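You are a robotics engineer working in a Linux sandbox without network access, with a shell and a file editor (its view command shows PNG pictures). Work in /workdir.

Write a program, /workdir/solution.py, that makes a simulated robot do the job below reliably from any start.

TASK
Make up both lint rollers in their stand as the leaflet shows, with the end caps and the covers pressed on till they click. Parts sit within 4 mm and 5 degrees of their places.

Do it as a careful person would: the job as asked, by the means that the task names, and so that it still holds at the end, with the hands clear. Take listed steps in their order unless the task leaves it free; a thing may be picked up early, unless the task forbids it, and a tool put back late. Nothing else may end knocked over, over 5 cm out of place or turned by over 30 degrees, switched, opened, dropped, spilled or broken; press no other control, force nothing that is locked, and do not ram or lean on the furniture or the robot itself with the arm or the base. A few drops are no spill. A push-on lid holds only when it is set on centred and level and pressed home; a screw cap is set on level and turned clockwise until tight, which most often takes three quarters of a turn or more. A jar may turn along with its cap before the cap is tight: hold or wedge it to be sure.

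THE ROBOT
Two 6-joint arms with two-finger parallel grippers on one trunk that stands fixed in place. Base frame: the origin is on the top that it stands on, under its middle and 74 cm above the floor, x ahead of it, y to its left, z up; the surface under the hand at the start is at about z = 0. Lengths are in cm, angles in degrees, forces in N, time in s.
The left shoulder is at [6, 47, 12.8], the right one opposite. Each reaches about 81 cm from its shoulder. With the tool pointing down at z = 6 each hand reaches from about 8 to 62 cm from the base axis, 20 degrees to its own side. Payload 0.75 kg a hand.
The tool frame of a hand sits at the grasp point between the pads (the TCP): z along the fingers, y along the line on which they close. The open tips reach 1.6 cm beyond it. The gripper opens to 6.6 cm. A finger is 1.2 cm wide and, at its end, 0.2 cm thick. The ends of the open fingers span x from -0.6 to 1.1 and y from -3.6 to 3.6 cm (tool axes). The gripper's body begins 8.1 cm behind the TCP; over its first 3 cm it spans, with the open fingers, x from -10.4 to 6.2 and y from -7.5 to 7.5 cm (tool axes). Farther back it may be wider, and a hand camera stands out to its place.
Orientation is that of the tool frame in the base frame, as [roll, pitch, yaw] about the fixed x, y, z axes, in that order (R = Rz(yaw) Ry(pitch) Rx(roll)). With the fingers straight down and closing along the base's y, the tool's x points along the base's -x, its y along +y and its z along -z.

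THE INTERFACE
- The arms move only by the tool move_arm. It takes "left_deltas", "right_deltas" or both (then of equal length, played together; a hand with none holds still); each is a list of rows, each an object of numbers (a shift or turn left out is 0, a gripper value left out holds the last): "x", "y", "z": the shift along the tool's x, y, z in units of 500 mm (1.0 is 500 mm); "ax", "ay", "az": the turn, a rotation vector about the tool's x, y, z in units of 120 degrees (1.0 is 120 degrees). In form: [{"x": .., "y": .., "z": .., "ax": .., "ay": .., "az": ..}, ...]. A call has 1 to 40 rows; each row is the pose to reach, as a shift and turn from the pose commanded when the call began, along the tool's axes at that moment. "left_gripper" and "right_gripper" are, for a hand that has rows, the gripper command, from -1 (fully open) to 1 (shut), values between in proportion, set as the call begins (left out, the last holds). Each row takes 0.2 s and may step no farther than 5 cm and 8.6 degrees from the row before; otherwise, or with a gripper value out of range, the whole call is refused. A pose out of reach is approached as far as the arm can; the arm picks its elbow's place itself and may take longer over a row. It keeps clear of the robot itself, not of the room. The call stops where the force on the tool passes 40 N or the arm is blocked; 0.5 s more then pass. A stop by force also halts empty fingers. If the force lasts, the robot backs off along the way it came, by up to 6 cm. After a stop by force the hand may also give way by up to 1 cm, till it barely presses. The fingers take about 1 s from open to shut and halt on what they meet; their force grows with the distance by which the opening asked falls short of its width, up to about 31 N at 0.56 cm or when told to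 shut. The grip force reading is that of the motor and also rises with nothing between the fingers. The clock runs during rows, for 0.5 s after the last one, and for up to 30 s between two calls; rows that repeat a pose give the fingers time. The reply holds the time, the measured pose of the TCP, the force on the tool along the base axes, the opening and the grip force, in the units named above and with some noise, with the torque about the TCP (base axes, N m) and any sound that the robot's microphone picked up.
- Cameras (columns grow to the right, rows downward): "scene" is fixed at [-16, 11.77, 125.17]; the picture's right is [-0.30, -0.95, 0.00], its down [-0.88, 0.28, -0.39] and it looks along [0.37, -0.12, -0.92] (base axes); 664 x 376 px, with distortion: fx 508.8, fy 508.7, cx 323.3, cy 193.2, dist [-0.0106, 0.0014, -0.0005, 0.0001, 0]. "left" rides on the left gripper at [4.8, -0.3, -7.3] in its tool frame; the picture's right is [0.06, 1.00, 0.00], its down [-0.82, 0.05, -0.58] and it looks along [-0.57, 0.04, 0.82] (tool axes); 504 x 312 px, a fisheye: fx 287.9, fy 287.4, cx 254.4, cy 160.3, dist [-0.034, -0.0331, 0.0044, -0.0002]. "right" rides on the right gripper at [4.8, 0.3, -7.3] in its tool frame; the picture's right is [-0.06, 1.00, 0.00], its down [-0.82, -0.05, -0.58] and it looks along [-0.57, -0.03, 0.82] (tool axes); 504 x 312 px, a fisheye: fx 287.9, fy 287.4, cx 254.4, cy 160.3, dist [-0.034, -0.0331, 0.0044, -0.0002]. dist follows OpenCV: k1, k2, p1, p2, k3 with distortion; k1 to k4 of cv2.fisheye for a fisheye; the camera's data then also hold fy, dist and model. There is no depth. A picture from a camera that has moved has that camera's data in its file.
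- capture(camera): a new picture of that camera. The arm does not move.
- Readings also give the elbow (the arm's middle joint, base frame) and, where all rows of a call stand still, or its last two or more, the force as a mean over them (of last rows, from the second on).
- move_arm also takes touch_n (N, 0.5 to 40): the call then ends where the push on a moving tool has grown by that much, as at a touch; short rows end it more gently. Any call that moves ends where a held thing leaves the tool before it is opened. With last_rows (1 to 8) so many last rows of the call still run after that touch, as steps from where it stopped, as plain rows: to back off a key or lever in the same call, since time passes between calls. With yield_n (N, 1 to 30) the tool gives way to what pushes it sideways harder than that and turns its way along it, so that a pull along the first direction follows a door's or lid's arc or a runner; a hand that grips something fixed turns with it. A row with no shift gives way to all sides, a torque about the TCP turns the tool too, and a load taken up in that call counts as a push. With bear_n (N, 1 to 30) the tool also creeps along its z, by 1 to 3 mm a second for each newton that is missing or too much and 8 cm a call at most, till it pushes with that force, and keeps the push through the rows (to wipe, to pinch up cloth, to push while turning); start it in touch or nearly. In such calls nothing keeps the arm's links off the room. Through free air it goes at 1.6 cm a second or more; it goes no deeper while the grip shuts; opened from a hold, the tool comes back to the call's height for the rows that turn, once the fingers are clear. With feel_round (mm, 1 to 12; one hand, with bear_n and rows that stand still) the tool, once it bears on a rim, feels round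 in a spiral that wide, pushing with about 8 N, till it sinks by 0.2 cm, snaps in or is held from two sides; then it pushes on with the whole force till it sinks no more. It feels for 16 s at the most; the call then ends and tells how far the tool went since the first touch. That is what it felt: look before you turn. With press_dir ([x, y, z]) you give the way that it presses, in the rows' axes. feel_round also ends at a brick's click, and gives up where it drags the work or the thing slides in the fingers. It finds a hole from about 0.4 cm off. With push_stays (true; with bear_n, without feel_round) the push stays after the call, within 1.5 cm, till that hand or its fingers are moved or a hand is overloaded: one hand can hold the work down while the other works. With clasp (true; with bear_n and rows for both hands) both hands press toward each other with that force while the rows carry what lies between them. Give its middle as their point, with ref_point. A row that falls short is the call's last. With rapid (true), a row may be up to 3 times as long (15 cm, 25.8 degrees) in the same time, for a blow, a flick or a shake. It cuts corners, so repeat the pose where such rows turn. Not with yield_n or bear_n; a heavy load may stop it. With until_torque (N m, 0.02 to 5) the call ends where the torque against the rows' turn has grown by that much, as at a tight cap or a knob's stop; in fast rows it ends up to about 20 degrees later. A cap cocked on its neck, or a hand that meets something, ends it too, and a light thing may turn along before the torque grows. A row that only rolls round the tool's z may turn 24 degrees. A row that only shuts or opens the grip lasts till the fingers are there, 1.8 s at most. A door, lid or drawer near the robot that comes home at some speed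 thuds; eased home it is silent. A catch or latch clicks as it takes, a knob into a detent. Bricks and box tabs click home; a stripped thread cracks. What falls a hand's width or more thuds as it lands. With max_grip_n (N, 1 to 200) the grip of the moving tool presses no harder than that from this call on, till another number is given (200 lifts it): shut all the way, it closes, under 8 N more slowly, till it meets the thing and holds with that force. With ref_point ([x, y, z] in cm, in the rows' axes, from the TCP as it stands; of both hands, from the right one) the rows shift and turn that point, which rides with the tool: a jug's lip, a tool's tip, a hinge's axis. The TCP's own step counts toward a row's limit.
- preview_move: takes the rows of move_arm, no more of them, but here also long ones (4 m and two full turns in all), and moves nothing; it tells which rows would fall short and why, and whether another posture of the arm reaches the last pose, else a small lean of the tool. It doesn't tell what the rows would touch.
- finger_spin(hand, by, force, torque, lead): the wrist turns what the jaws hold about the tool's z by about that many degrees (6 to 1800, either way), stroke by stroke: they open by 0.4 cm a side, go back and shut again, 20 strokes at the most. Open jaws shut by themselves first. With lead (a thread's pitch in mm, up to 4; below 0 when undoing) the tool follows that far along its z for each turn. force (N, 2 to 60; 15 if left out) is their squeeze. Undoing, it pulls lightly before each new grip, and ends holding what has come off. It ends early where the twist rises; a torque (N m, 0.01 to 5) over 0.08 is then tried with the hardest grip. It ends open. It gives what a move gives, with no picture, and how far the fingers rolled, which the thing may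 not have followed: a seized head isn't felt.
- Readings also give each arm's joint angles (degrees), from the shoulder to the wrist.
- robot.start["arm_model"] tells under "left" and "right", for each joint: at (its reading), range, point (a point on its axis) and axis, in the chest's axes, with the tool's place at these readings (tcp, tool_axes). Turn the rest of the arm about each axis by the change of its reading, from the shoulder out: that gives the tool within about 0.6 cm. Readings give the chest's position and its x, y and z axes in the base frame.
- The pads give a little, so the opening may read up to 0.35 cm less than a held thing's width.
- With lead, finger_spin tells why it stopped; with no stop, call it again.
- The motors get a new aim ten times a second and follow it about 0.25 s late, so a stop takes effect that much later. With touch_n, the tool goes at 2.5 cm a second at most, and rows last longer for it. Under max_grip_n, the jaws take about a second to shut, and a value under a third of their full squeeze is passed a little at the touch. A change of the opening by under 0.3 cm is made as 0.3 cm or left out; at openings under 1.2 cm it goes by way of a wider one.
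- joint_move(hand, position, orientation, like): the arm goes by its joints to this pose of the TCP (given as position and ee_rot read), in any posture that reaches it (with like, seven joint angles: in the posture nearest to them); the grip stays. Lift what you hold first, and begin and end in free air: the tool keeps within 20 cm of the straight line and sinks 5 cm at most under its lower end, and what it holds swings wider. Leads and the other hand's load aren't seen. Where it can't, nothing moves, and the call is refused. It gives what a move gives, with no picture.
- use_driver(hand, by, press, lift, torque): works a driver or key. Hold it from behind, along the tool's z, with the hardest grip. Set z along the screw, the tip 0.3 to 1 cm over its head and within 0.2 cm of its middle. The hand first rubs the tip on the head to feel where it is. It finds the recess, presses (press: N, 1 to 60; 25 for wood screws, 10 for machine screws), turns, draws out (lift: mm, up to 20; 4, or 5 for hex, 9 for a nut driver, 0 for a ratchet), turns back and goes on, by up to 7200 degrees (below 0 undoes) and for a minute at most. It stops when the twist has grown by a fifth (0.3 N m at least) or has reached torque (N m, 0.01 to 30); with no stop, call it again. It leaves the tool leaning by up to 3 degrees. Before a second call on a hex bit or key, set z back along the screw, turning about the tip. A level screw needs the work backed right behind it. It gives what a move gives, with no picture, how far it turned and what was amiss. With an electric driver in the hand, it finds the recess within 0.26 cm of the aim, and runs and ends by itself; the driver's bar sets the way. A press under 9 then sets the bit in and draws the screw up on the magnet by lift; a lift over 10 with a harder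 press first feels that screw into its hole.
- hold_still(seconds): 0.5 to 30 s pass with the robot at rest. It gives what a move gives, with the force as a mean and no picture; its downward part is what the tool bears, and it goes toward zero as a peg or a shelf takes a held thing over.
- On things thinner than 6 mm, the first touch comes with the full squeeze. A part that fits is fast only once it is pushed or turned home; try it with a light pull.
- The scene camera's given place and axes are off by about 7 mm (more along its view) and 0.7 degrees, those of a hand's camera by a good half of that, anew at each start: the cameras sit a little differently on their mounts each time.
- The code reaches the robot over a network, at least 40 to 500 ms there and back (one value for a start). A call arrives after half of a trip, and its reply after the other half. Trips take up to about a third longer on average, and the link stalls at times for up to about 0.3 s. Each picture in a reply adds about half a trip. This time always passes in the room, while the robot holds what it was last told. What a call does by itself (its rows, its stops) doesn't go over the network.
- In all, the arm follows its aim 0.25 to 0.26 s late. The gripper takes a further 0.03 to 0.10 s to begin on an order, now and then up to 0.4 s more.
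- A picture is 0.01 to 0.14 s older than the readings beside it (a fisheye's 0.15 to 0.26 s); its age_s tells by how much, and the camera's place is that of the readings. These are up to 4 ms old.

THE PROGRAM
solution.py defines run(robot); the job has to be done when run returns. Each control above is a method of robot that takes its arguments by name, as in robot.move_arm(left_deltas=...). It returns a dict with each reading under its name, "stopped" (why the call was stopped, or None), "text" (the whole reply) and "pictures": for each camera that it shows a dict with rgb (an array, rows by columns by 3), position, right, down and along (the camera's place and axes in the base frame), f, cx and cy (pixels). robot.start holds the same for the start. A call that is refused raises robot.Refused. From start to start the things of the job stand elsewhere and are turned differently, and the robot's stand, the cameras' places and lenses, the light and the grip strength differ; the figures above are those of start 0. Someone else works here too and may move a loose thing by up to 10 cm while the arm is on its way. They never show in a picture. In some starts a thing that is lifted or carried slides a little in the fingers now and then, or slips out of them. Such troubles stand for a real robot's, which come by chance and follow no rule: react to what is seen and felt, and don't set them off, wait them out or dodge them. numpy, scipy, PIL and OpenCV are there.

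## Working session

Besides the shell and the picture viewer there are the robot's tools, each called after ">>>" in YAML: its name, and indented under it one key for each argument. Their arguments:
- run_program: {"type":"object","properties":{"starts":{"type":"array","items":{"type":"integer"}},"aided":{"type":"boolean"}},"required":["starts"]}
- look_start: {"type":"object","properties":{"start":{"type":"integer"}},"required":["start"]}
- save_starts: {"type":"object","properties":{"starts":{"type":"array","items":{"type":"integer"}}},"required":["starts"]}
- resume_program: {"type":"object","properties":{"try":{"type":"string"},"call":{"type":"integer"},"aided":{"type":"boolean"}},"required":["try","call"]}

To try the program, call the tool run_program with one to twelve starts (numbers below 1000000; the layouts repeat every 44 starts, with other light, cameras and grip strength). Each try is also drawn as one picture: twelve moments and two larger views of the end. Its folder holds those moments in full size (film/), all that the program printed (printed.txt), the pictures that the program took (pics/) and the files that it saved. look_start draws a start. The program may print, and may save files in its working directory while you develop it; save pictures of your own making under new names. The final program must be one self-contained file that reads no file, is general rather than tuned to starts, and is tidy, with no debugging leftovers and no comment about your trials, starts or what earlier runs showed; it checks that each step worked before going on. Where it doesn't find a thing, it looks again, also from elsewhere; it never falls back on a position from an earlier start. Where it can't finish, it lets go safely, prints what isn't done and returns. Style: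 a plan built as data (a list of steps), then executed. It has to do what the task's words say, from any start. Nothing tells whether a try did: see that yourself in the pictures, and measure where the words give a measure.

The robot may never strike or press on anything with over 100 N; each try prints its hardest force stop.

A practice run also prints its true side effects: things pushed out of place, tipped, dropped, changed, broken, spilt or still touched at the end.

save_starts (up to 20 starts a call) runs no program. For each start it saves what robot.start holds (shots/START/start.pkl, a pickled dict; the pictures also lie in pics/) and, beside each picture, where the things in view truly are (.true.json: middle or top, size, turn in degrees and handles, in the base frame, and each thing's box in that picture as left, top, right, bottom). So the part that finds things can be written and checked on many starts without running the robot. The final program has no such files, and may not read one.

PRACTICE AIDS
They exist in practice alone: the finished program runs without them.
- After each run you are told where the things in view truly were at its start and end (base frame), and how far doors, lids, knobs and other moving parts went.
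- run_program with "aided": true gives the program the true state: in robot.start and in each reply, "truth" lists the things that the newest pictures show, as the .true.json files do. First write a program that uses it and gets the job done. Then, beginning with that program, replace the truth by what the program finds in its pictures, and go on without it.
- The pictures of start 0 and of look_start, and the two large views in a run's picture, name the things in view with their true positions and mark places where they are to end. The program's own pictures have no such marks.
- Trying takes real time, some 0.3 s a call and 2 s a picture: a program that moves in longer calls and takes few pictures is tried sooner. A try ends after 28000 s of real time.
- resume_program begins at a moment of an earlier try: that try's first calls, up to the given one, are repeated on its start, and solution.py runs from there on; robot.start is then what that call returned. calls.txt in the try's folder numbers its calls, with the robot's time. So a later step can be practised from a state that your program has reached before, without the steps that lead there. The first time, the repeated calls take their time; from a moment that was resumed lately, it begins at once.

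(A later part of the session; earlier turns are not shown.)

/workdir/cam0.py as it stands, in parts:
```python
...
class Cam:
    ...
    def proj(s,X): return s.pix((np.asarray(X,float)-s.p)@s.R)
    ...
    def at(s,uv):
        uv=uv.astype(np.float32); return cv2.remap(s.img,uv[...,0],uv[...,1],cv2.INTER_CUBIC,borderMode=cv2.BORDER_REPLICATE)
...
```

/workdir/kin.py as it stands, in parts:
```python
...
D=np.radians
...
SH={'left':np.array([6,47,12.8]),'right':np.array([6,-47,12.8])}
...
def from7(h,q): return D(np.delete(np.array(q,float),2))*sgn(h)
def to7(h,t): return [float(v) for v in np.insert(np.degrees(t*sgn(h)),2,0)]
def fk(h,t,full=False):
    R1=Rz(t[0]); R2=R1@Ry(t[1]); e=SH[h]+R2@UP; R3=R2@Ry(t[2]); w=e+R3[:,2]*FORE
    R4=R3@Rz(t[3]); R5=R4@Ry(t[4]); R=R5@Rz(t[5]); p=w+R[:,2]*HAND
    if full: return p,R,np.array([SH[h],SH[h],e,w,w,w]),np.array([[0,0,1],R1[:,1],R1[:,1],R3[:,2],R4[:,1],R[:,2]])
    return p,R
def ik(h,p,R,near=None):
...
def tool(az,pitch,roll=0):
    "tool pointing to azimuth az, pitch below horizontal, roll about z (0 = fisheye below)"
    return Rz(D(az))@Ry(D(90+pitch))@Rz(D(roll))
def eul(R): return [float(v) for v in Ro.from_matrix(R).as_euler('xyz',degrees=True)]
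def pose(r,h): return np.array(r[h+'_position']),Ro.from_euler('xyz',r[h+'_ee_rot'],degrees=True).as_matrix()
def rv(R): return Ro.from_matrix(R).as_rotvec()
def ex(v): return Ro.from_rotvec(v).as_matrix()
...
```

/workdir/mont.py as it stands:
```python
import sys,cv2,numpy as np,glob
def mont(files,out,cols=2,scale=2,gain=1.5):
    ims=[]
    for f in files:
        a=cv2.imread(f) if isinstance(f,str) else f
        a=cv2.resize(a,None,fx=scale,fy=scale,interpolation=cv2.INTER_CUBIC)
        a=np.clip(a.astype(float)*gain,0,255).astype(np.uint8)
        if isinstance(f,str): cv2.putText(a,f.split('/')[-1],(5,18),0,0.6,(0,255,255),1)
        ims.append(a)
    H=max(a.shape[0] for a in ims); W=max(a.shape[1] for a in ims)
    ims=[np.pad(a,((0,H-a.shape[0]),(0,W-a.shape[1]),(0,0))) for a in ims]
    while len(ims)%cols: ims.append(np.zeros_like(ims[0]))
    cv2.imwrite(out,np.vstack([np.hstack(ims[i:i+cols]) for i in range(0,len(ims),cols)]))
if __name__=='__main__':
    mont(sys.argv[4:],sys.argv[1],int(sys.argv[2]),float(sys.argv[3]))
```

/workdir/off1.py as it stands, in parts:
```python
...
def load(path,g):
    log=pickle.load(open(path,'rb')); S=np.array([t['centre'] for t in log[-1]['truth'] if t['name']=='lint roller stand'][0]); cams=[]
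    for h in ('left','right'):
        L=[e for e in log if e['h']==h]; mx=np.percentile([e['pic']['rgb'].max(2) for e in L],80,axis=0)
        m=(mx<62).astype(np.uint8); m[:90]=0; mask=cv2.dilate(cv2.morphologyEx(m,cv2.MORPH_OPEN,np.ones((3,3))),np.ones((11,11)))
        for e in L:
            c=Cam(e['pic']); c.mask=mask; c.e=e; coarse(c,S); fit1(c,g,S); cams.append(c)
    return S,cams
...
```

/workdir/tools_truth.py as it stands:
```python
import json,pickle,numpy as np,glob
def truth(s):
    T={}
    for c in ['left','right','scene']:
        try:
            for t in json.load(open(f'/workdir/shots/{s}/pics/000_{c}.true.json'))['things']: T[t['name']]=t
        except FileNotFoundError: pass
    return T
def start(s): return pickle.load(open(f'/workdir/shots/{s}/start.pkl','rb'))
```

View /workdir/my/a.png

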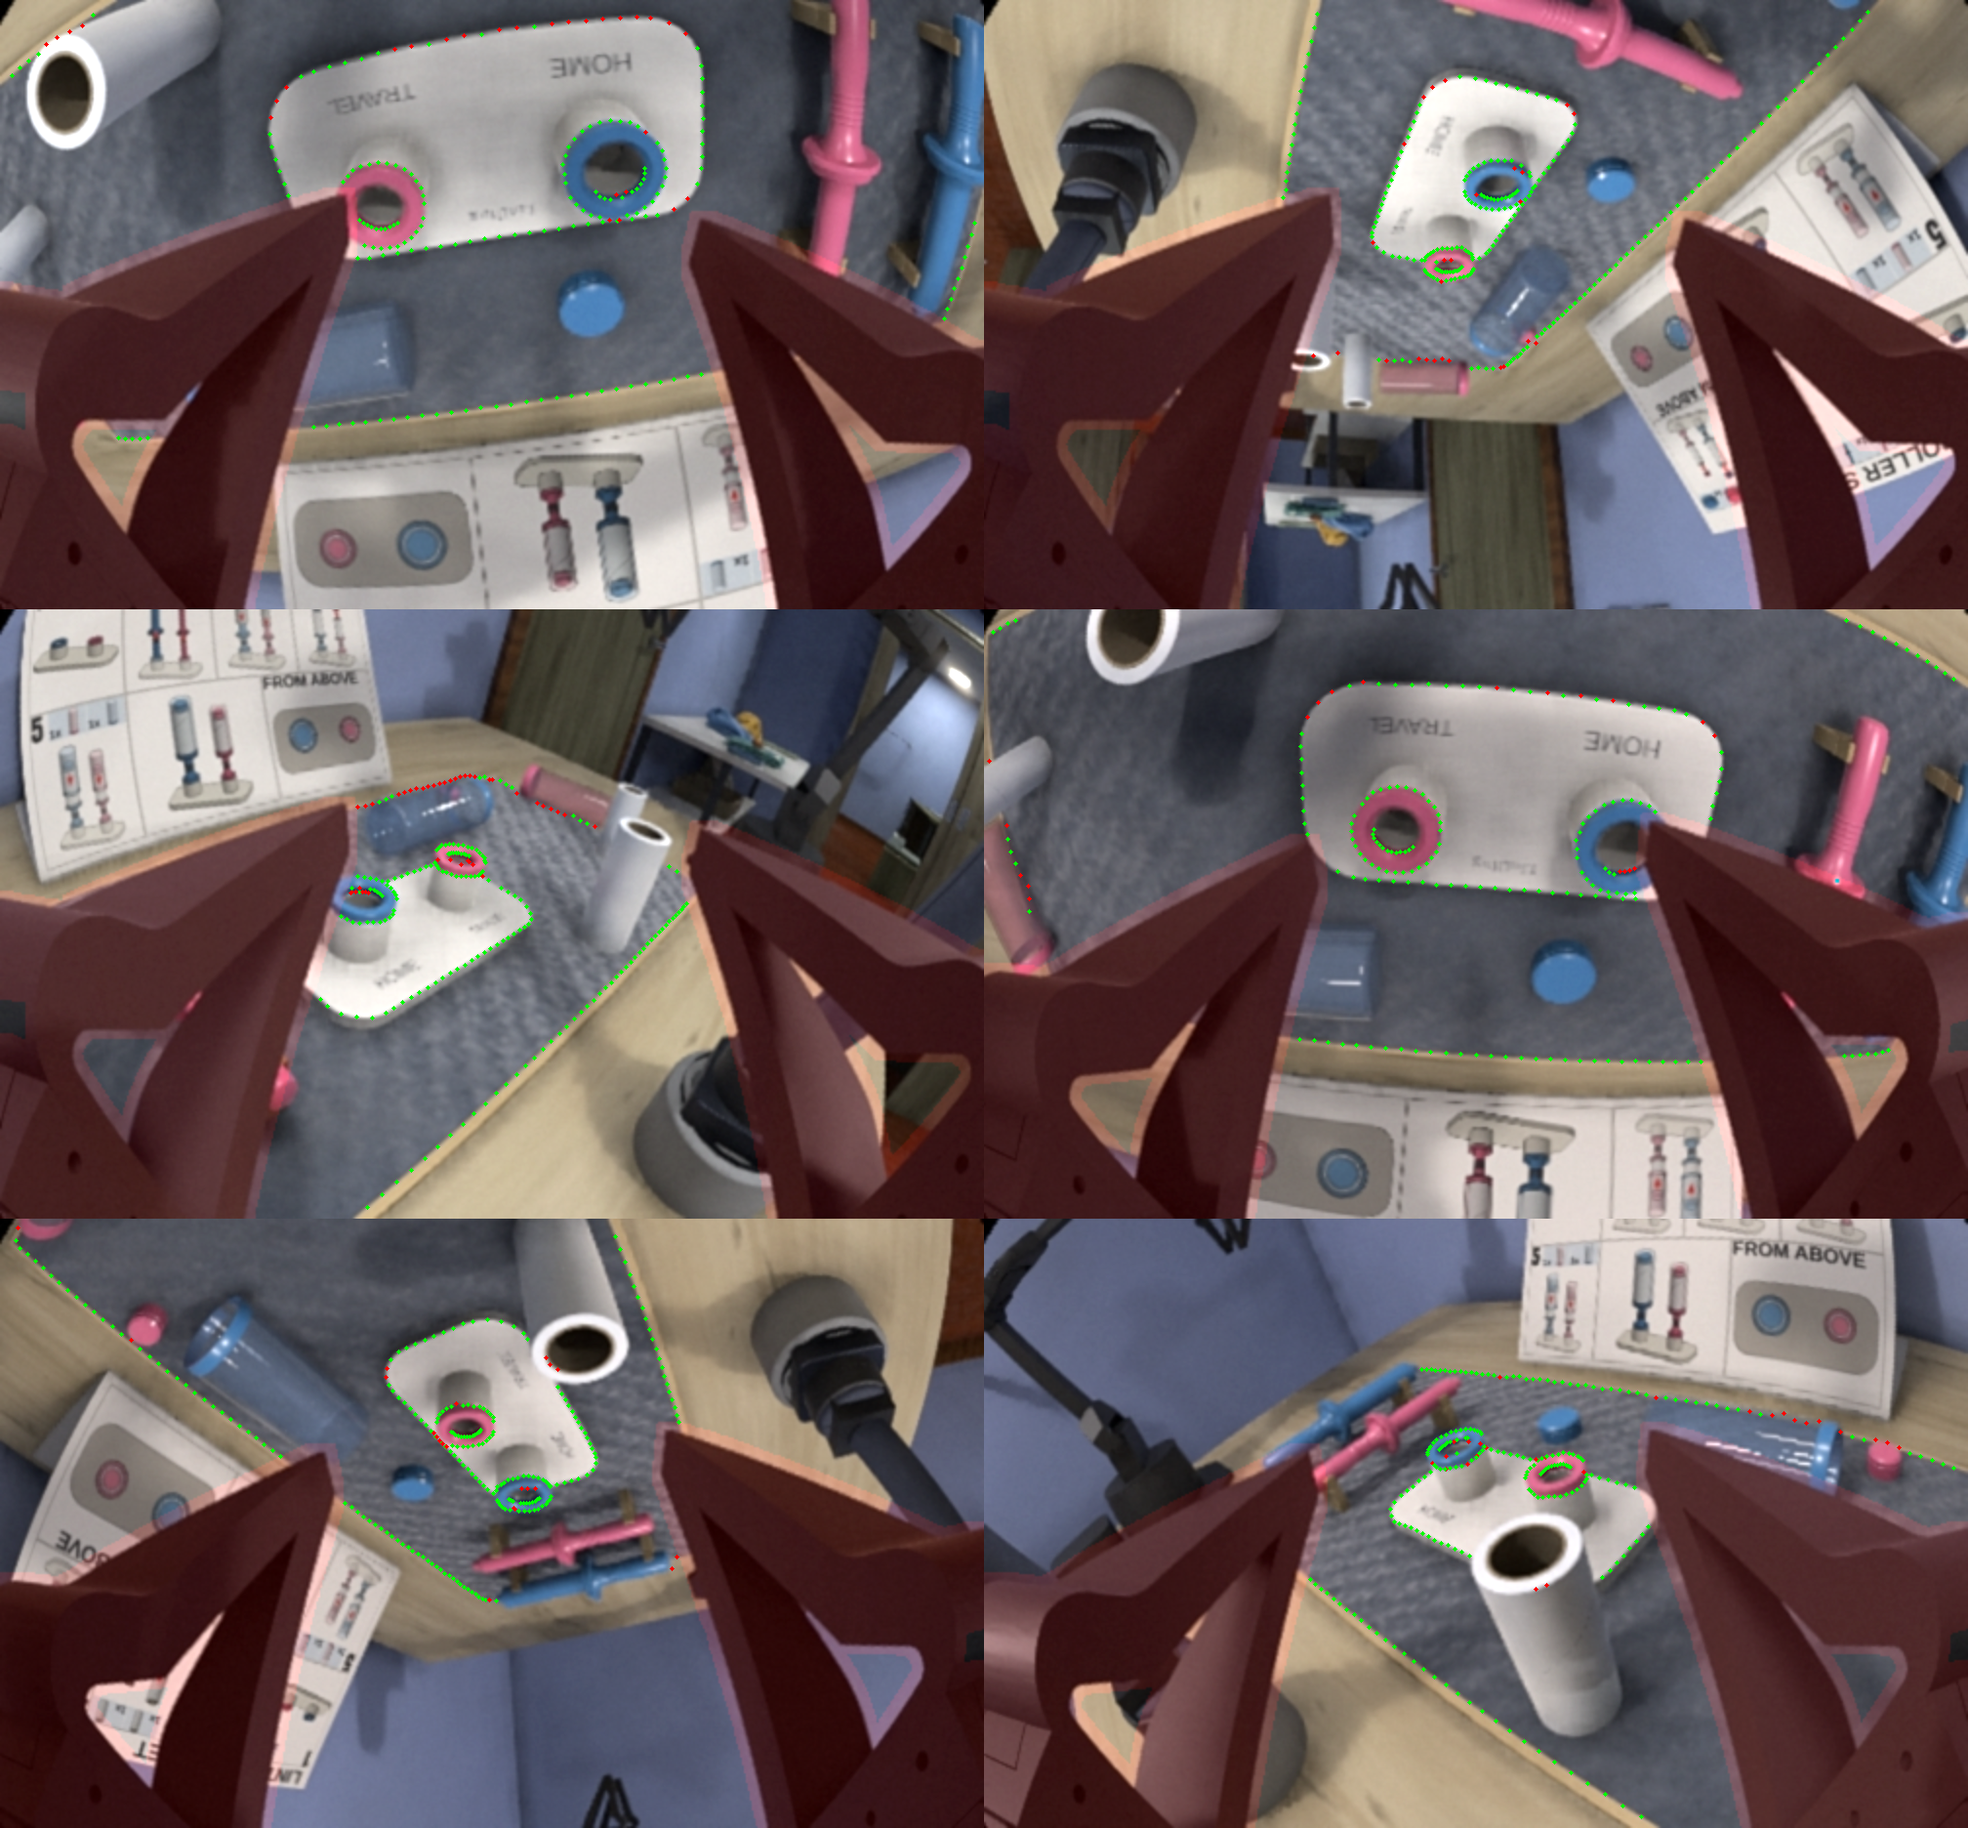

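```bash
cd /workdir; cat > off2.py <<'E'
from off1 import *
g=np.load('g.npy'); S,cams=load('runs/005_start2/log.pkl',g)
out=[]
for c in cams:
    h=c.e['h']; p,R=pose(c.e['r'],h); t=from7(h,c.e['r'][h+'_joint angles'])
    out.append(dict(h=h,t=t,p=p,R=R,cp0=c.p0,cR0=c.R0,cp=c.p,cR=c.R,f=c.e['r'][h+'_mean force'],tq=c.e['r'][h+'_wrist_torque']))
pickle.dump(out,open('cal2.pkl','wb'))
E
python3 off2.py; cat > off3.py <<'E'
from kin import *
import pickle
from scipy.optimize import least_squares
np.set_printoptions(precision=2,suppress=True,linewidth=200)
data=pickle.load(open('cal2.pkl','rb'))
def levers(h,t):
    p,R,P,A=fk(h,t,True); gv=np.array([0,0,-1.])
    cs=[(1,(P[1]+P[2])/2+0,0.8),(2,P[2]*.5+P[3]*.5,.9),(5,P[3]+R[:,2]*8+R[:,0]*-1,.9)]
    tau=np.array([sum(m*9.8*np.cross(c-P[j],gv)@A[j]/100 for k,c,m in cs if k>=j) for j in range(6)])
    return p,R,P,A,tau
def model(d,x,use):
    h=d['h']; p,R,P,A,tau=levers(h,d['t'])
    dq=x['off']+x['flex']*tau
    p2,R2=fk(h,d['t']+dq)
    Q=R2@R.T; cp=p2+Q@(d['cp0']-p); cR=Q@d['cR0']
    cp=cp+R2@x['mp']; cR=ex(R2@x['mr'])@cR
    B=ex(x['br']); cp=SH[h]+B@(cp-SH[h])+x['bp']; cR=B@cR
    cp=cp+x['len'][0]*(P[2]-P[1])/30+x['len'][1]*(P[3]-P[2])/30
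    return cp,cR
sizes=dict(off=6,flex=6,mp=3,mr=3,br=3,bp=3,len=2)
for h in ('left','right'):
    L=[d for d in data if d['h']==h][:21]
    for d in L:
        Q=d['cR']@d['cR0'].T; e=d['cp']+Q@(d['p']-d['cp0'])-d['p']
        print(np.degrees(d['t']).round(), 'TCP err',e,'rot',np.degrees(rv(Q)),'tool',np.degrees(d['R'].T@rv(Q)))
    for use in (['off','mp','mr'],['off','mp','mr','flex'],['off','mp','mr','flex','br','bp'],['off','mp','mr','flex','br','bp','len']):
        def un(v):
            x={k:np.zeros(n) for k,n in sizes.items()};o=0
            for k in use: x[k]=v[o:o+sizes[k]]; o+=sizes[k]
            return x
        def f(v):
            x=un(v); r=[]
            for d in L:
                cp,cR=model(d,x,use); r+=list(cp-d['cp'])+list(np.degrees(rv(cR@d['cR'].T))*.6)
            return np.r_[r,v*.02]
        s=least_squares(f,np.zeros(sum(sizes[k] for k in use))); r=s.fun[:6*len(L)].reshape(-1,6)/[1,1,1,.6,.6,.6]
        print(h,use,np.sqrt((r**2).mean(0))); print({k:(np.degrees(v) if k in('off','flex','mr','br') else v) for k,v in un(s.x).items() if k in use})
E
python3 off3.py
```

```text
[-69.  24.  66.  -0.  92.  -0.] TCP err [-0.14 -0.28  0.25] rot [ 2.01 -3.8  -3.11] tool [-4.34  0.48  3.02]
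[-73.  29.  57.  -0.  95. -64.] TCP err [ 0.1  -0.72  0.19] rot [ 1.67 -3.97 -2.99] tool [-2.27 -3.69  2.95]
[-65.  29.  57.   0.  95.  64.] TCP err [0.04 0.13 0.26] rot [ 2.23 -3.63 -2.96] tool [-1.44  4.05  2.89]
[-76.  44.  20.  -0. 117. -97.] TCP err [ 0.08 -0.72  0.1 ] rot [ 1.34 -3.45 -1.19] tool [-0.02 -3.72  1.13]
[-69.  -6. 106.  -0.  62.  -0.] TCP err [-0.16 -0.15  0.13] rot [ 2.11 -4.48 -3.84] tool [-3.53  0.34  5.17]
[-85.  -9. 101.  12.  74. -37.] TCP err [-0.01 -0.52  0.32] rot [ 1.22 -4.88 -3.26] tool [-3.28 -2.36  4.44]
[-57.  -4. 102. -11.  66.  35.] TCP err [-0.18  0.22 -0.1 ] rot [ 2.63 -4.11 -3.69] tool [-2.67  2.57  4.87]
[-69. -34. 124.  -0.  61.   0.] TCP err [ 0.   -0.03  0.08] rot [ 2.24 -4.98 -2.94] tool [-3.39  0.3   5.18]
[-56. -14. 115.  -8.  51.  76.] TCP err [-0.11  0.4  -0.16] rot [ 2.99 -4.27 -3.81] tool [-0.18  2.86  5.79]
[-51. -21. 131. -26.  31. 126.] TCP err [-0.32  0.35 -0.45] rot [ 3.25 -4.34 -4.28] tool [1.53 0.86 6.68]
[-66. -12. 120.  -4.  28. 171.] TCP err [0.12 0.01 0.07] rot [ 2.26 -4.87 -4.14] tool [ 1.06 -0.07  6.69]
[-63. -29. 152.  25. -13. 143.] TCP err [-0.67 -0.23 -0.15] rot [ 2.48 -4.89 -4.46] tool [-1.93 -1.09  6.71]
[-54. -38. 173.  22. -46. 149.] TCP err [-1.2  -0.44 -0.43] rot [ 2.63 -4.39 -4.54] tool [-4.02 -2.02  5.15]
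[-124.  -14.  159.  -78.  -81. -160.] TCP err [-1.22 -0.73  0.67] rot [ 0.04 -3.07 -5.02] tool [-5.34  0.7   2.37]
[-11.  -7. 151.  80. -83. 130.] TCP err [-1.32 -0.41 -0.98] rot [ 2.63 -2.49 -4.83] tool [-3.94 -3.78  2.57]
[-66. -18. 146.  11. -15. 156.] TCP err [-0.83 -0.28 -0.11] rot [ 2.27 -4.77 -4.73] tool [-2.21 -1.    6.66]
[-56. -18. 128. -20.  28. 118.] TCP err [-0.32  0.3  -0.39] rot [ 2.98 -4.55 -4.24] tool [1.15 0.86 6.75]
[ -84.  -18.  129.   23.   29. -121.] TCP err [-0.29 -0.65  0.62] rot [ 1.2  -5.22 -4.46] tool [ 0.78 -0.78  6.88]
[ -75.  -29.  152.  -25.  -13. -143.] TCP err [-0.75 -0.38  0.23] rot [ 1.74 -5.2  -4.57] tool [-2.15  0.82  6.76]
[ -80.   -7.  107.    7.   51. -105.] TCP err [ 0.11 -0.65  0.49] rot [ 1.42 -5.06 -3.88] tool [ 0.51 -2.67  5.94]
[-69.  24.  66.   0.  92.  -0.] TCP err [-0.16 -0.3   0.24] rot [ 1.97 -3.86 -3.11] tool [-4.36  0.45  3.05]
left ['off', 'mp', 'mr'] [0.11 0.1  0.1  0.06 0.13 0.09]
{'off': array([-1.4 ,  0.35, -0.34,  4.36,  0.3 , 80.88]), 'mp': array([-4.63, -4.55, -0.18]), 'mr': array([  0.01,   0.09, -78.99])}
left ['off', 'mp', 'mr', 'flex'] [0.1  0.1  0.1  0.06 0.13 0.09]
{'off': array([-1.39,  0.4 , -0.37,  4.35,  0.31, 84.28]), 'flex': array([-0.  , -0.01,  0.  ,  0.55, -0.  , -2.56]), 'mp': array([-4.92, -4.55, -0.18]), 'mr': array([  0.01,   0.09, -82.37])}
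left ['off', 'mp', 'mr', 'flex', 'br', 'bp'] [0.05 0.05 0.05 0.06 0.1  0.08]
{'off': array([ -0.69,  -0.55,   0.2 ,   4.29,   0.13, -19.02]), 'flex': array([-0.  ,  0.02,  0.  , -0.26, -0.11, -1.24]), 'mp': array([ 0.08,  1.32, -0.39]), 'mr': array([-0.05,  0.01, 20.92]), 'br': array([ 0.49,  0.09, -0.68]), 'bp': array([ 0.07, -0.44, -0.03])}
left ['off', 'mp', 'mr', 'flex', 'br', 'bp', 'len'] [0.05 0.05 0.04 0.06 0.1  0.08]
{'off': array([ -0.67,  -0.49,   0.12,   4.31,   0.12, -19.21]), 'flex': array([-0.  ,  0.02,  0.01, -0.29, -0.13, -1.15]), 'mp': array([ 0.11,  1.35, -0.59]), 'mr': array([-0.05,  0.01, 21.14]), 'br': array([ 0.5 ,  0.13, -0.67]), 'bp': array([ 0.15, -0.68, -0.09]), 'len': array([-0.13, -0.18])}
[68. 19. 72.  0. 90.  0.] TCP err [ 0.   -1.12  0.69] rot [-0.72  2.24 -0.62] tool [-1.81  1.51  0.59]
[72. 24. 65.  0. 92. 64.] TCP err [-0.27 -0.63  0.64] rot [-0.59  1.62 -0.59] tool [0.35 1.7  0.58]
[ 64.  24.  64.  -0.  92. -64.] TCP err [ 0.6  -1.13  0.66] rot [-1.07  2.36 -0.52] tool [-2.52 -0.62  0.48]
[ 75.  34.  40.   0. 108.  97.] TCP err [-0.19 -0.32  0.58] rot [-0.8   1.12 -0.29] tool [1.16 0.75 0.27]
[ 68. -10. 109.  -0.  62.   0.] TCP err [-0.1  -1.25  0.25] rot [-0.64  2.18 -0.59] tool [-1.51  1.4   1.11]
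[ 85. -13. 104. -12.  75.  38.] TCP err [-0.33 -1.05  0.17] rot [-1.11  1.58 -0.96] tool [-0.14  1.9   1.01]
[ 56.  -7. 106.  12.  66. -36.] TCP err [ 0.07 -1.26  0.38] rot [-0.37  2.53 -0.15] tool [-2.32  0.46  1.  ]
[ 68. -38. 126.   0.  63.  -0.] TCP err [-0.29 -1.21  0.03] rot [-0.61  2.08 -0.29] tool [-1.36  1.34  1.07]
[ 54. -18. 118.   8.  52. -77.] TCP err [ 0.4  -1.23  0.29] rot [-0.73  2.46 -0.25] tool [-2.2  -0.63  1.19]
[  48.  -25.  134.   27.   32. -128.] TCP err [ 0.59 -0.97  0.29] rot [-0.42  2.39 -0.04] tool [-1.27 -1.46  1.47]
[  65.  -16.  124.    5.   28. -172.] TCP err [ 0.61 -0.66  0.48] rot [-0.96  1.74 -1.07] tool [-0.25 -1.53  1.64]
[  61.  -34.  155.  -33.  -12. -135.] TCP err [ 1.07 -0.96  0.33] rot [-0.93  1.25 -2.38] tool [-2.21 -0.79  1.61]
[129. -16. 160.  83. -84. 159.] TCP err [ 0.37 -0.68 -0.3 ] rot [-1.27  1.58 -0.84] tool [-1.32 -1.72  0.33]
[   5.   -8.  153.  -84.  -86. -130.] TCP err [ 1.6  -1.07  0.32] rot [-0.77  0.37 -2.79] tool [-2.9  -0.01  0.35]
[  64.  -23.  149.  -13.  -15. -153.] TCP err [ 0.99 -0.95  0.24] rot [-1.13  1.44 -1.98] tool [-1.86 -1.13  1.59]
[  54.  -21.  131.   21.   29. -119.] TCP err [ 0.61 -1.03  0.21] rot [-0.74  2.39 -0.21] tool [-1.57 -1.26  1.5 ]
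[ 85. -22. 132. -24.  30. 123.] TCP err [-0.01 -0.73  0.01] rot [-0.64  0.72 -1.53] tool [ 0.87 -0.74  1.4 ]
[ 75. -34. 155.  32. -12. 135.] TCP err [ 0.25 -0.63  0.28] rot [-0.85  1.75 -0.97] tool [-0.04 -1.5   1.57]
[ 80. -10. 111.  -8.  51. 106.] TCP err [-0.26 -0.65  0.24] rot [-0.7   1.01 -0.99] tool [1.04 0.1  1.19]
[68. 19. 72. -0. 89.  0.] TCP err [-0.01 -1.12  0.68] rot [-0.7   2.2  -0.62] tool [-1.78  1.47  0.59]
[65. 27. 61.  0. 94. -3.] TCP err [ 0.02 -1.13  0.67] rot [-0.52  2.33 -0.45] tool [-1.98  1.34  0.41]
right ['off', 'mp', 'mr'] [0.14 0.07 0.07 0.18 0.18 0.23]
{'off': array([ -0.85,   0.21,  -0.23,   1.29,   1.58, 159.56]), 'mp': array([-9.73, -2.43, -0.63]), 'mr': array([  -0.31,    0.57, -159.74])}
right ['off', 'mp', 'mr', 'flex'] [0.14 0.08 0.07 0.17 0.16 0.23]
{'off': array([ -0.86,   0.23,  -0.15,   1.28,   1.67, 160.31]), 'flex': array([ 0.  , -0.01, -0.02, -0.27, -0.25, -1.42]), 'mp': array([-9.76, -2.37, -0.63]), 'mr': array([  -0.33,    0.59, -160.51])}
right ['off', 'mp', 'mr', 'flex', 'br', 'bp'] [0.04 0.05 0.05 0.09 0.06 0.08]
{'off': array([ -0.21,   0.27,  -0.14,   1.25,   1.74, -31.02]), 'flex': array([-0.  ,  0.01, -0.02,  0.05, -0.12, -0.6 ]), 'mp': array([-0.31,  2.74, -0.71]), 'mr': array([-0.52, -0.27, 31.22]), 'br': array([ 0.27, -0.17, -0.18]), 'bp': array([ 0.58, -0.12, -0.16])}
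right ['off', 'mp', 'mr', 'flex', 'br', 'bp', 'len'] [0.04 0.05 0.05 0.08 0.06 0.08]
{'off': array([ -0.19,   0.36,  -0.22,   1.26,   1.77, -34.01]), 'flex': array([-0.  ,  0.01, -0.02,  0.02, -0.19, -0.57]), 'mp': array([-0.45,  2.98, -0.88]), 'mr': array([-0.51, -0.28, 34.21]), 'br': array([ 0.25, -0.17, -0.19]), 'bp': array([ 0.65,  0.06, -0.25]), 'len': array([-0.08, -0.16])}
```

```bash
cd /workdir; cat > col.py <<'E'
from cam0 import *
from tools_truth import *
np.set_printoptions(precision=2,suppress=True,linewidth=220)
rows=[]
for s in range(44):
    d=start(s); T=truth(s); c=Cam(d['pictures']['scene'])
    S=np.array(T['large roller handle']['centre'])+[-2.8,-26.95,0]; S[2]=0
    def col(P): 
        u=c.proj(np.array(P,float)+S); return np.median(c.at(u[None])[0],0)
    w=col([[x,y,1.9] for x in (-3,-2) for y in (-7,-1,0,1,7)])
    m=col([[x,y,.8] for x in (-9,-7,0,8) for y in (12,13,22,32)])
    wd=col([[x,y,0] for x in (-17,-19) for y in (12,16,22,28)])
    im=c.img; r,g,b=[im[...,k]+8 for k in range(3)]
    def near(P,f):
        u=c.proj(np.array(P,float)).astype(int); sl=np.s_[max(u[1]-14,0):u[1]+14,max(u[0]-14,0):u[0]+14]; v=f[sl].ravel(); k=np.argsort(-v)[:60]; return np.median(im[sl].reshape(-1,3)[k],0)
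    bl=near(T['large roller handle']['centre'],(b-r)/(b+r)); pk=near(T['small roller handle']['centre'],(r-g)/(r+g))
    f=lambda v:'%3d %5.2f %5.2f |'%(v.mean(),np.log((v[0]+4)/(v[1]+4)),np.log((v[2]+4)/(v[1]+4)))
    print('%2d'%s,f(w),f(m),f(wd),f(bl),f(pk))
E
python3 col.py | awk 'NR%2==1'
python3 -c "
import cv2,numpy as np
ims=[cv2.imread(f'/workdir/shots/{s}/pics/000_right.png') for s in range(0,44,2)][:20]
cv2.imwrite('my/m0.png',cv2.resize(np.vstack([np.hstack(ims[i*5:i*5+5]) for i in range(4)]),None,fx=.75,fy=.75,interpolation=cv2.INTER_AREA))
"
cat > off4.py <<'E'
from kin import *
import pickle
from scipy.optimize import least_squares
np.set_printoptions(precision=3,suppress=True,linewidth=200)
data=pickle.load(open('cal2.pkl','rb'))
for h in ('left','right'):
    L=[d for d in data if d['h']==h]
    A=np.vstack([np.c_[d['R'],np.eye(3)] for d in L]); b=np.concatenate([d['cp0']-d['p'] for d in L]); s=np.linalg.lstsq(A,b,rcond=None)[0]; print(h,s,(A@s-b).std())
    Rm=Ro.from_matrix([d['R'].T@d['cR0'] for d in L]).mean().as_matrix(); print(np.degrees([rv(d['cR0']@(d['R']@Rm).T) for d in L]).std(0),np.degrees([rv(d['cR0']@(d['R']@Rm).T) for d in L]).mean(0))
    L=L[:21]
    for src in ('tcp','cam','joint'):
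      for flex in (0,1):
        for d in L:
            if src=='tcp': d['q']=ik(h,d['p'],d['R'],d['t'])[0]
            elif src=='joint': d['q']=d['t']
            else: R=d['cR0']@Rm.T; d['q']=ik(h,d['cp0']-R@s[:3]-s[3:],R,d['t'])[0]
        sig=np.r_[D([1.5,1,1,3,3,3]),1,1,1,D([.5,.5]),.3,.3,.3,D([.4]*3),np.ones(4)*D(.5)*flex+1e-9]
        def f(v):
            x=v*sig; r=[]
            for d in L:
                p,R,P,Ax=fk(h,d['q'],True); com=P[3]+R[:,2]*8-R[:,0]
                lev=np.array([np.cross(c-P[j],[0,0,-1])@Ax[j] for j,c in ((1,(P[2]+P[3]+com)/3),(2,(P[3]+com)/2),(3,com),(4,com))])/[30,30,8,8]
                p,R=fk(h,d['q']+x[:6]+np.r_[0,lev*x[17:],0]); B=ex(np.r_[x[9:11],0]); p=SH[h]+B@(p-SH[h])+x[6:9]; R=B@R
                cp=p+R@(s[:3]+x[11:14]); cR=R@ex(x[14:17])@Rm
                r+=list((cp-d['cp'])/.05)+list(np.degrees(rv(cR@d['cR'].T))/.08)
            return np.r_[r,v]
        o=least_squares(f,np.zeros(len(sig))); r=o.fun[:6*len(L)].reshape(-1,6)*[.05,.05,.05,.08,.08,.08]; x=o.x*sig
        print(src,flex,np.sqrt((r**2).mean(0)),np.degrees(x[:6]),x[6:9],np.degrees(x[9:11]),x[11:14],np.degrees(x[14:]))
E
python3 off4.py
```

```text
 0 185  0.02 -0.04 |  68 -0.05  0.10 | 134  0.09 -0.19 |  81 -0.52  0.35 | 108  0.71  0.26 |
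 2 182  0.01  0.03 |  66 -0.06  0.18 |  81  0.05 -0.05 |  77 -0.55  0.43 | 114  0.68  0.32 |
 4 139 -0.04  0.00 |  52 -0.13  0.12 | 108  0.02 -0.16 |  70 -0.62  0.38 |  95  0.64  0.30 |
 6 178 -0.01 -0.01 |  77 -0.05  0.11 | 135  0.05 -0.17 |  72 -0.56  0.38 |  99  0.69  0.31 |
 8 165 -0.00 -0.03 |  58 -0.09  0.10 | 117  0.06 -0.18 |  62 -0.58  0.37 |  97  0.69  0.28 |
10 159  0.04 -0.11 |  57 -0.03  0.01 | 110  0.11 -0.28 |  70 -0.50  0.25 |  94  0.75  0.18 |
12 148  0.06 -0.09 |  57 -0.01  0.03 | 117  0.12 -0.26 |  71 -0.49  0.28 |  96  0.75  0.20 |
14 168  0.02 -0.02 |  58 -0.04  0.11 | 113  0.09 -0.16 |  51 -0.62  0.39 |  82  0.75  0.31 |
16 176 -0.04 -0.02 |  63 -0.11  0.10 | 128  0.02 -0.19 |  68 -0.63  0.37 |  96  0.66  0.29 |
18 160  0.03 -0.06 |  56 -0.05  0.06 | 113  0.09 -0.22 |  78 -0.51  0.31 | 104  0.70  0.22 |
20 129  0.02 -0.06 |  54 -0.06  0.07 | 114  0.08 -0.23 |  58 -0.55  0.31 |  86  0.73  0.25 |
22 154  0.03 -0.06 |  57  0.18  0.14 | 114  0.11 -0.22 |   8 -0.04  0.08 |  76  0.74  0.26 |
24 191  0.04 -0.03 |  68 -0.01  0.10 | 132  0.12 -0.19 |  80 -0.50  0.33 | 115  0.73  0.26 |
26 159  0.01 -0.09 |  55 -0.06  0.04 | 111  0.07 -0.25 |  69 -0.57  0.27 |  89  0.71  0.20 |
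28 162  0.03 -0.06 |  55 -0.06  0.05 | 112  0.09 -0.24 |  56 -0.59  0.32 |  84  0.75  0.24 |
30  64  0.03 -0.02 |  65 -0.07  0.06 | 116  0.09 -0.23 |  55 -0.57  0.33 |  83  0.73  0.25 |
32 160 -0.06 -0.01 |  56 -0.16  0.09 | 113  0.00 -0.18 |  58 -0.48  0.32 |  91  0.61  0.28 |
34  25  0.03 -0.04 |  62 -0.05  0.02 | 115  0.09 -0.26 |  49 -0.58  0.28 |  88  0.70  0.19 |
36 171  0.01 -0.04 |  62 -0.07  0.09 | 122  0.08 -0.19 |  60 -0.59  0.36 |  95  0.74  0.27 |
38 173  0.04 -0.09 |  65 -0.04  0.02 | 131  0.10 -0.26 |  84 -0.50  0.27 | 110  0.73  0.19 |
40 160  0.01 -0.00 |  61 -0.08  0.13 | 124  0.07 -0.15 |  79 -0.54  0.37 | 104  0.68  0.30 |
42 151  0.08 -0.15 |  52  0.03 -0.02 | 106  0.14 -0.32 |  54 -0.53  0.25 |  84  0.80  0.16 |
left [ 4.775 -0.29  -7.308  0.082  0.017 -0.021] 0.01559046246506164
[0.048 0.041 0.033] [-0.06  -0.018 -0.018]
tcp 0 [0.056 0.047 0.052 0.062 0.131 0.075] [-1.429 -0.288  0.14   4.331  0.111  1.74 ] [ 0.167 -0.373 -0.078] [0.302 0.047] [ 0.115 -0.468 -0.356] [-0.019  0.078  0.099 -0.     0.     0.     0.   ]
tcp 1 [0.053 0.05  0.05  0.06  0.107 0.077] [-1.432 -0.48   0.187  4.339  0.163  1.737] [ 0.186 -0.421 -0.102] [0.328 0.06 ] [ 0.123 -0.467 -0.381] [-0.006  0.049  0.099  0.115  0.025 -0.114 -0.093]
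cam 0 [0.054 0.047 0.048 0.051 0.128 0.085] [-1.362 -0.307  0.146  4.291  0.124  1.801] [ 0.133 -0.377 -0.05 ] [0.367 0.06 ] [ 0.12  -0.469 -0.356] [-0.057  0.047  0.1   -0.     0.     0.     0.   ]
cam 1 [0.053 0.05  0.046 0.056 0.103 0.081] [-1.364 -0.528  0.216  4.3    0.149  1.8  ] [ 0.149 -0.42  -0.068] [0.447 0.094] [ 0.131 -0.468 -0.384] [-0.047  0.025  0.1    0.1    0.002 -0.205 -0.076]
joint 0 [0.052 0.047 0.054 0.063 0.134 0.083] [-1.423 -0.276  0.125  4.288  0.108  1.706] [ 0.173 -0.354 -0.06 ] [0.321 0.001] [ 0.109 -0.463 -0.34 ] [-0.052  0.03   0.098  0.     0.     0.     0.   ]
joint 1 [0.054 0.048 0.051 0.07  0.102 0.07 ] [-1.424 -0.552  0.133  4.3    0.107  1.708] [ 0.189 -0.4   -0.074] [0.476 0.064] [ 0.124 -0.462 -0.38 ] [-0.042  0.005  0.098  0.089  0.081 -0.33  -0.087]
right [ 4.774  0.292 -7.293 -0.07   0.044  0.047] 0.017336019597673044
[0.036 0.041 0.045] [-0.046 -0.082 -0.065]
tcp 0 [0.041 0.048 0.046 0.08  0.073 0.077] [-0.458  0.298 -0.177  1.268  1.722  0.173] [ 0.484 -0.088 -0.135] [ 0.218 -0.269] [ 0.619 -0.018 -0.714] [-0.588 -0.099  0.011  0.     0.     0.     0.   ]
tcp 1 [0.04  0.05  0.045 0.08  0.065 0.076] [-0.459  0.222 -0.095  1.265  1.764  0.172] [ 0.49  -0.07  -0.149] [ 0.206 -0.262] [ 0.623 -0.018 -0.724] [-0.594 -0.112  0.011  0.047 -0.064 -0.035 -0.071]
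cam 0 [0.044 0.054 0.052 0.09  0.065 0.083] [-0.392  0.328 -0.201  1.248  1.703  0.186] [ 0.483 -0.111 -0.127] [ 0.27  -0.159] [ 0.615 -0.015 -0.703] [-0.552 -0.092  0.011  0.     0.    -0.     0.   ]
cam 1 [0.042 0.056 0.051 0.087 0.056 0.081] [-0.394  0.267 -0.109  1.245  1.776  0.185] [ 0.489 -0.092 -0.148] [ 0.275 -0.159] [ 0.619 -0.014 -0.713] [-0.559 -0.112  0.011  0.047 -0.085  0.012 -0.114]
joint 0 [0.04  0.046 0.043 0.085 0.061 0.09 ] [-0.466  0.284 -0.223  1.206  1.744  0.222] [ 0.461 -0.089 -0.147] [ 0.209 -0.204] [ 0.619 -0.007 -0.717] [-0.613 -0.155  0.011  0.     0.     0.     0.   ]
joint 1 [0.038 0.047 0.042 0.085 0.056 0.088] [-0.468  0.249 -0.237  1.204  1.787  0.222] [ 0.469 -0.068 -0.161] [ 0.257 -0.222] [ 0.619 -0.007 -0.723] [-0.618 -0.172  0.011  0.057  0.04   0.061 -0.056]
```

View /workdir/my/m0.png

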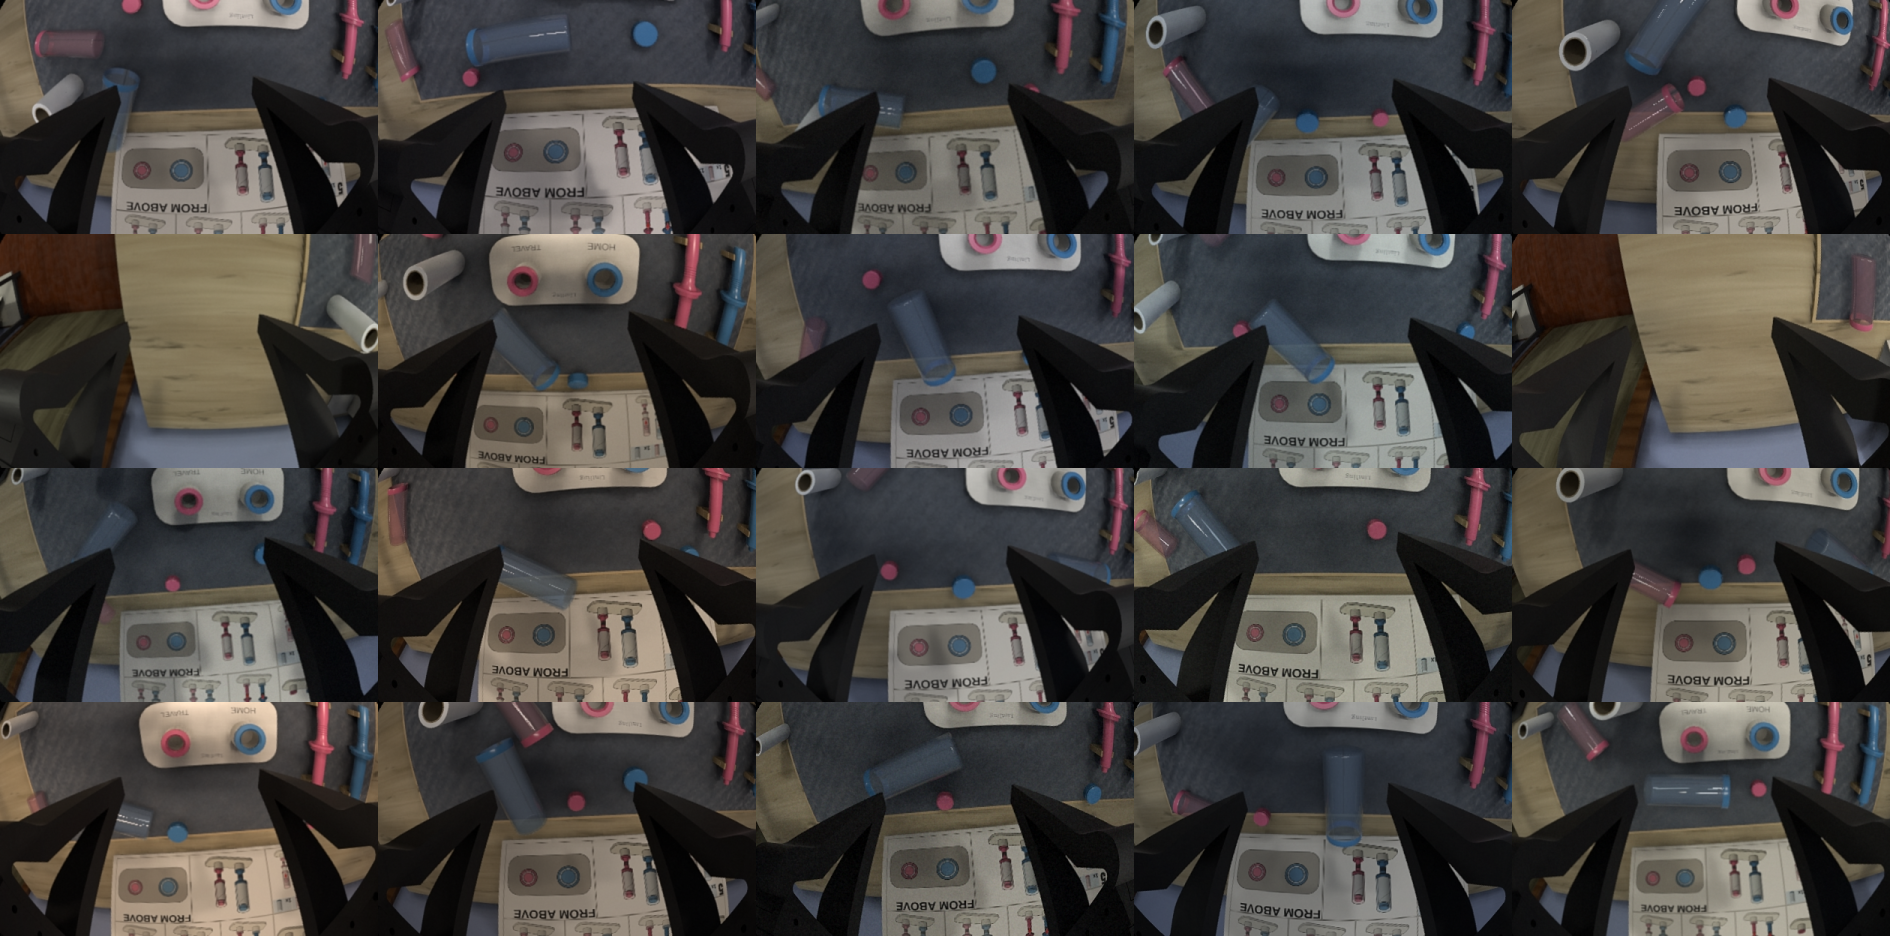

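```bash
cd /workdir; cat > solution.py <<'E'
import sys; sys.path.insert(0,'/workdir')
from kin import *
import pickle
def run(robot):
    log=[]; cmd={}
    def jm(h,t):
        p,R=fk(h,t); r=robot.joint_move(hand=h,position=[float(v) for v in p],orientation=eul(R),like=to7(h,t)); cmd[h]=t.copy(); log.append((h,'jm',t.copy(),r)); return r
    def rows(h,ts,tag,**kw):
        p0,R0=fk(h,cmd[h]); out=[]
        for t in ts:
            p,R=fk(h,t); out.append(dict(zip(('x','y','z','ax','ay','az'),map(float,np.r_[R0.T@(p-p0)/50,np.degrees(rv(R0.T@R))/120]))))
        r=robot.move_arm(**{h+'_deltas':out},**kw); cmd[h]=ts[-1].copy(); log.append((h,tag,ts[-1].copy(),r)); return r
    h='right'
    jm('left',ik('left',np.array([30,42,28.]),tool(0,90))[0])
    for p,R in (([30,-4,26],tool(62,90)),([30,-6,26],tool(50,0))):
        t0=ik(h,np.array(p,float),R)[0]; jm(h,t0)
        for o in [0,.5,1,1.5,2,1.75,1.5,1.25,1,.75,.5,.25,0,-.25,-.5,-1,-1,-1,-1,-.75,-.5,-.25,0,.25,.5,.75,1,1,1]:
            rows(h,[t0+D(o)]*2,'step')
    pickle.dump(log,open('log.pkl','wb'))
E
cat > fr.py <<'E'
from kin import *
import pickle,sys,glob
np.set_printoptions(precision=2,suppress=True,linewidth=220,floatmode='fixed',sign=' ')
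for d in sys.argv[1:]:
  log=pickle.load(open(d+'/log.pkl','rb')); X=[];Y=[]
  for h,tag,t,r in log[1:]:
    if tag=='jm': t0=t
    q=ik(h,*pose(r,h),near=t)[0]; p,R,P,A=fk(h,q,True)
    tau=np.cross(A,p-P)@np.array(r[h+'_ft_force'])/100+A@np.array(r[h+'_wrist_torque'])
    if d==sys.argv[1]: print('%5.1f %5.2f'%(r['t'],np.degrees(t-t0)[0]),np.degrees(q-t0),np.degrees(t-q),tau)
    X.append(np.degrees(t-q));Y.append(tau)
  X=np.array(X);Y=np.array(Y)
  for sl in (np.s_[1:30],np.s_[31:]): print(d,np.array([np.polyfit(X[sl,j],Y[sl,j],1) for j in range(6)]).T.ravel(),X[sl].max(0),X[sl].min(0))
E
```

```text
(no output)
```

>>> run_program:
  starts: [2,5,8]
  aided: true

```text
start 2: the program ran to its end; ended at 73 s after 61 calls; force stops 0; side effects: none; picture: runs/006_start2/film.png
truly, at the start (base frame, cm): large roller handle middle [27.3, 25.9, 4.2], turned -90.0 degrees; large sticky roll middle [15.4, -14.2, 5.8], turned 16.0 degrees; small roller handle middle [26.3, 15.9, 4.2], turned -90.0 degrees; small sticky roll middle [22.4, -30.6, 4.8], turned -158.0 degrees; large end cap middle [34.8, 3.0, 1.6], turned -56.0 degrees; large roller cover middle [34.5, -13.7, 3.4], turned -96.0 degrees; small end cap middle [39.7, -22.9, 1.6], turned -75.0 degrees; small roller cover middle [31.6, -36.0, 2.9], turned 133.0 degrees; lint roller stand middle [24.5, -1.0, 3.3], turned -90.0 degrees; lint roller board middle [27.5, -1.0, 2.2], turned -90.0 degrees; lint roller leaflet middle [57.0, -1.0, 13.3], turned -90.0 degrees
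truly, at the end (base frame, cm): large roller handle middle [27.3, 25.9, 4.2], turned -90.0 degrees; large sticky roll middle [15.4, -14.2, 5.8], turned 16.0 degrees; small roller handle middle [26.3, 15.9, 4.2], turned -90.0 degrees; small sticky roll middle [22.4, -30.6, 4.8], turned -158.0 degrees; large end cap middle [34.8, 3.0, 1.6], turned -56.0 degrees; large roller cover middle [34.5, -13.7, 3.4], turned -96.0 degrees; small end cap middle [39.7, -22.9, 1.6], turned -75.0 degrees; small roller cover middle [31.6, -36.0, 2.9], turned 133.0 degrees; lint roller stand middle [24.5, -1.0, 3.3], turned -90.0 degrees; lint roller board middle [27.5, -1.0, 2.2], turned -90.0 degrees; lint roller leaflet middle [57.0, -1.0, 13.3], turned -90.0 degrees
solution.py:16: UserWarning: Gimbal lock detected. Setting third angle to zero since it is not possible to uniquely determine all angles.
  t0=ik(h,np.array(p,float),R)[0]; jm(h,t0)

start 5: the program ran to its end; ended at 68 s after 61 calls; force stops 0; side effects: none; picture: runs/006_start5/film.png
truly, at the start (base frame, cm): large roller handle middle [32.3, 25.9, 4.2], turned -90.0 degrees; large sticky roll middle [28.6, -20.2, 5.8], turned -108.0 degrees; small roller handle middle [31.3, 15.9, 4.2], turned -90.0 degrees; small sticky roll middle [23.5, -29.5, 4.8], turned 14.0 degrees; large end cap middle [44.6, 8.1, 1.6], turned 132.0 degrees; large roller cover middle [43.8, -15.2, 3.4], turned 176.0 degrees; small end cap middle [38.9, -8.8, 1.6], turned -86.0 degrees; small roller cover middle [18.8, -9.3, 2.9], turned 101.0 degrees; lint roller stand middle [29.5, -1.0, 3.3], turned -90.0 degrees; lint roller board middle [32.5, -1.0, 2.2], turned -90.0 degrees; lint roller leaflet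 middle [62.2, -1.0, 13.3], turned -90.0 degrees
truly, at the end (base frame, cm): large roller handle middle [32.3, 25.9, 4.2], turned -90.0 degrees; large sticky roll middle [28.6, -20.2, 5.8], turned -108.0 degrees; small roller handle middle [31.3, 15.9, 4.2], turned -90.0 degrees; small sticky roll middle [23.5, -29.5, 4.8], turned 14.0 degrees; large end cap middle [44.6, 8.1, 1.6], turned 132.0 degrees; large roller cover middle [43.8, -15.2, 3.4], turned 176.0 degrees; small end cap middle [38.9, -8.8, 1.6], turned -86.0 degrees; small roller cover middle [18.8, -9.3, 2.9], turned 101.0 degrees; lint roller stand middle [29.5, -1.0, 3.3], turned -90.0 degrees; lint roller board middle [32.5, -1.0, 2.2], turned -90.0 degrees; lint roller leaflet middle [62.2, -1.0, 13.3], turned -90.0 degrees
solution.py:16: UserWarning: Gimbal lock detected. Setting third angle to zero since it is not possible to uniquely determine all angles.
  t0=ik(h,np.array(p,float),R)[0]; jm(h,t0)

start 8: the program ran to its end; ended at 71 s after 61 calls; force stops 0; side effects: none; picture: runs/006_start8/film.png
truly, at the start (base frame, cm): large roller handle middle [32.3, 20.9, 4.2], turned -90.0 degrees; large sticky roll middle [34.9, -33.8, 5.8], turned 120.0 degrees; small roller handle middle [31.3, 10.9, 4.2], turned -90.0 degrees; small sticky roll middle [24.6, -33.8, 4.8], turned -134.0 degrees; large end cap middle [48.2, -14.6, 1.6], turned 84.0 degrees; large roller cover middle [33.5, -24.6, 3.4], turned -119.0 degrees; small end cap middle [43.1, -20.8, 1.6], turned -114.0 degrees; small roller cover middle [47.1, -28.3, 2.9], turned -173.0 degrees; lint roller stand middle [29.5, -6.0, 3.3], turned -90.0 degrees; lint roller board middle [32.5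, -6.0, 2.2], turned -90.0 degrees; lint roller leaflet middle [62.0, -6.0, 13.3], turned -90.0 degrees
truly, at the end (base frame, cm): large roller handle middle [32.3, 20.9, 4.2], turned -90.0 degrees; large sticky roll middle [34.9, -33.8, 5.8], turned 120.0 degrees; small roller handle middle [31.3, 10.9, 4.2], turned -90.0 degrees; small sticky roll middle [24.6, -33.8, 4.8], turned -134.0 degrees; large end cap middle [48.2, -14.6, 1.6], turned 84.0 degrees; large roller cover middle [33.5, -24.6, 3.4], turned -119.0 degrees; small end cap middle [43.1, -20.8, 1.6], turned -114.0 degrees; small roller cover middle [47.1, -28.3, 2.9], turned -173.0 degrees; lint roller stand middle [29.5, -6.0, 3.3], turned -90.0 degrees; lint roller board middle [32.5, -6.0, 2.2], turned -90.0 degrees; lint roller leaflet middle [62.0, -6.0, 13.3], turned -90.0 degrees
solution.py:16: UserWarning: Gimbal lock detected. Setting third angle to zero since it is not possible to uniquely determine all angles.
  t0=ik(h,np.array(p,float),R)[0]; jm(h,t0)
```

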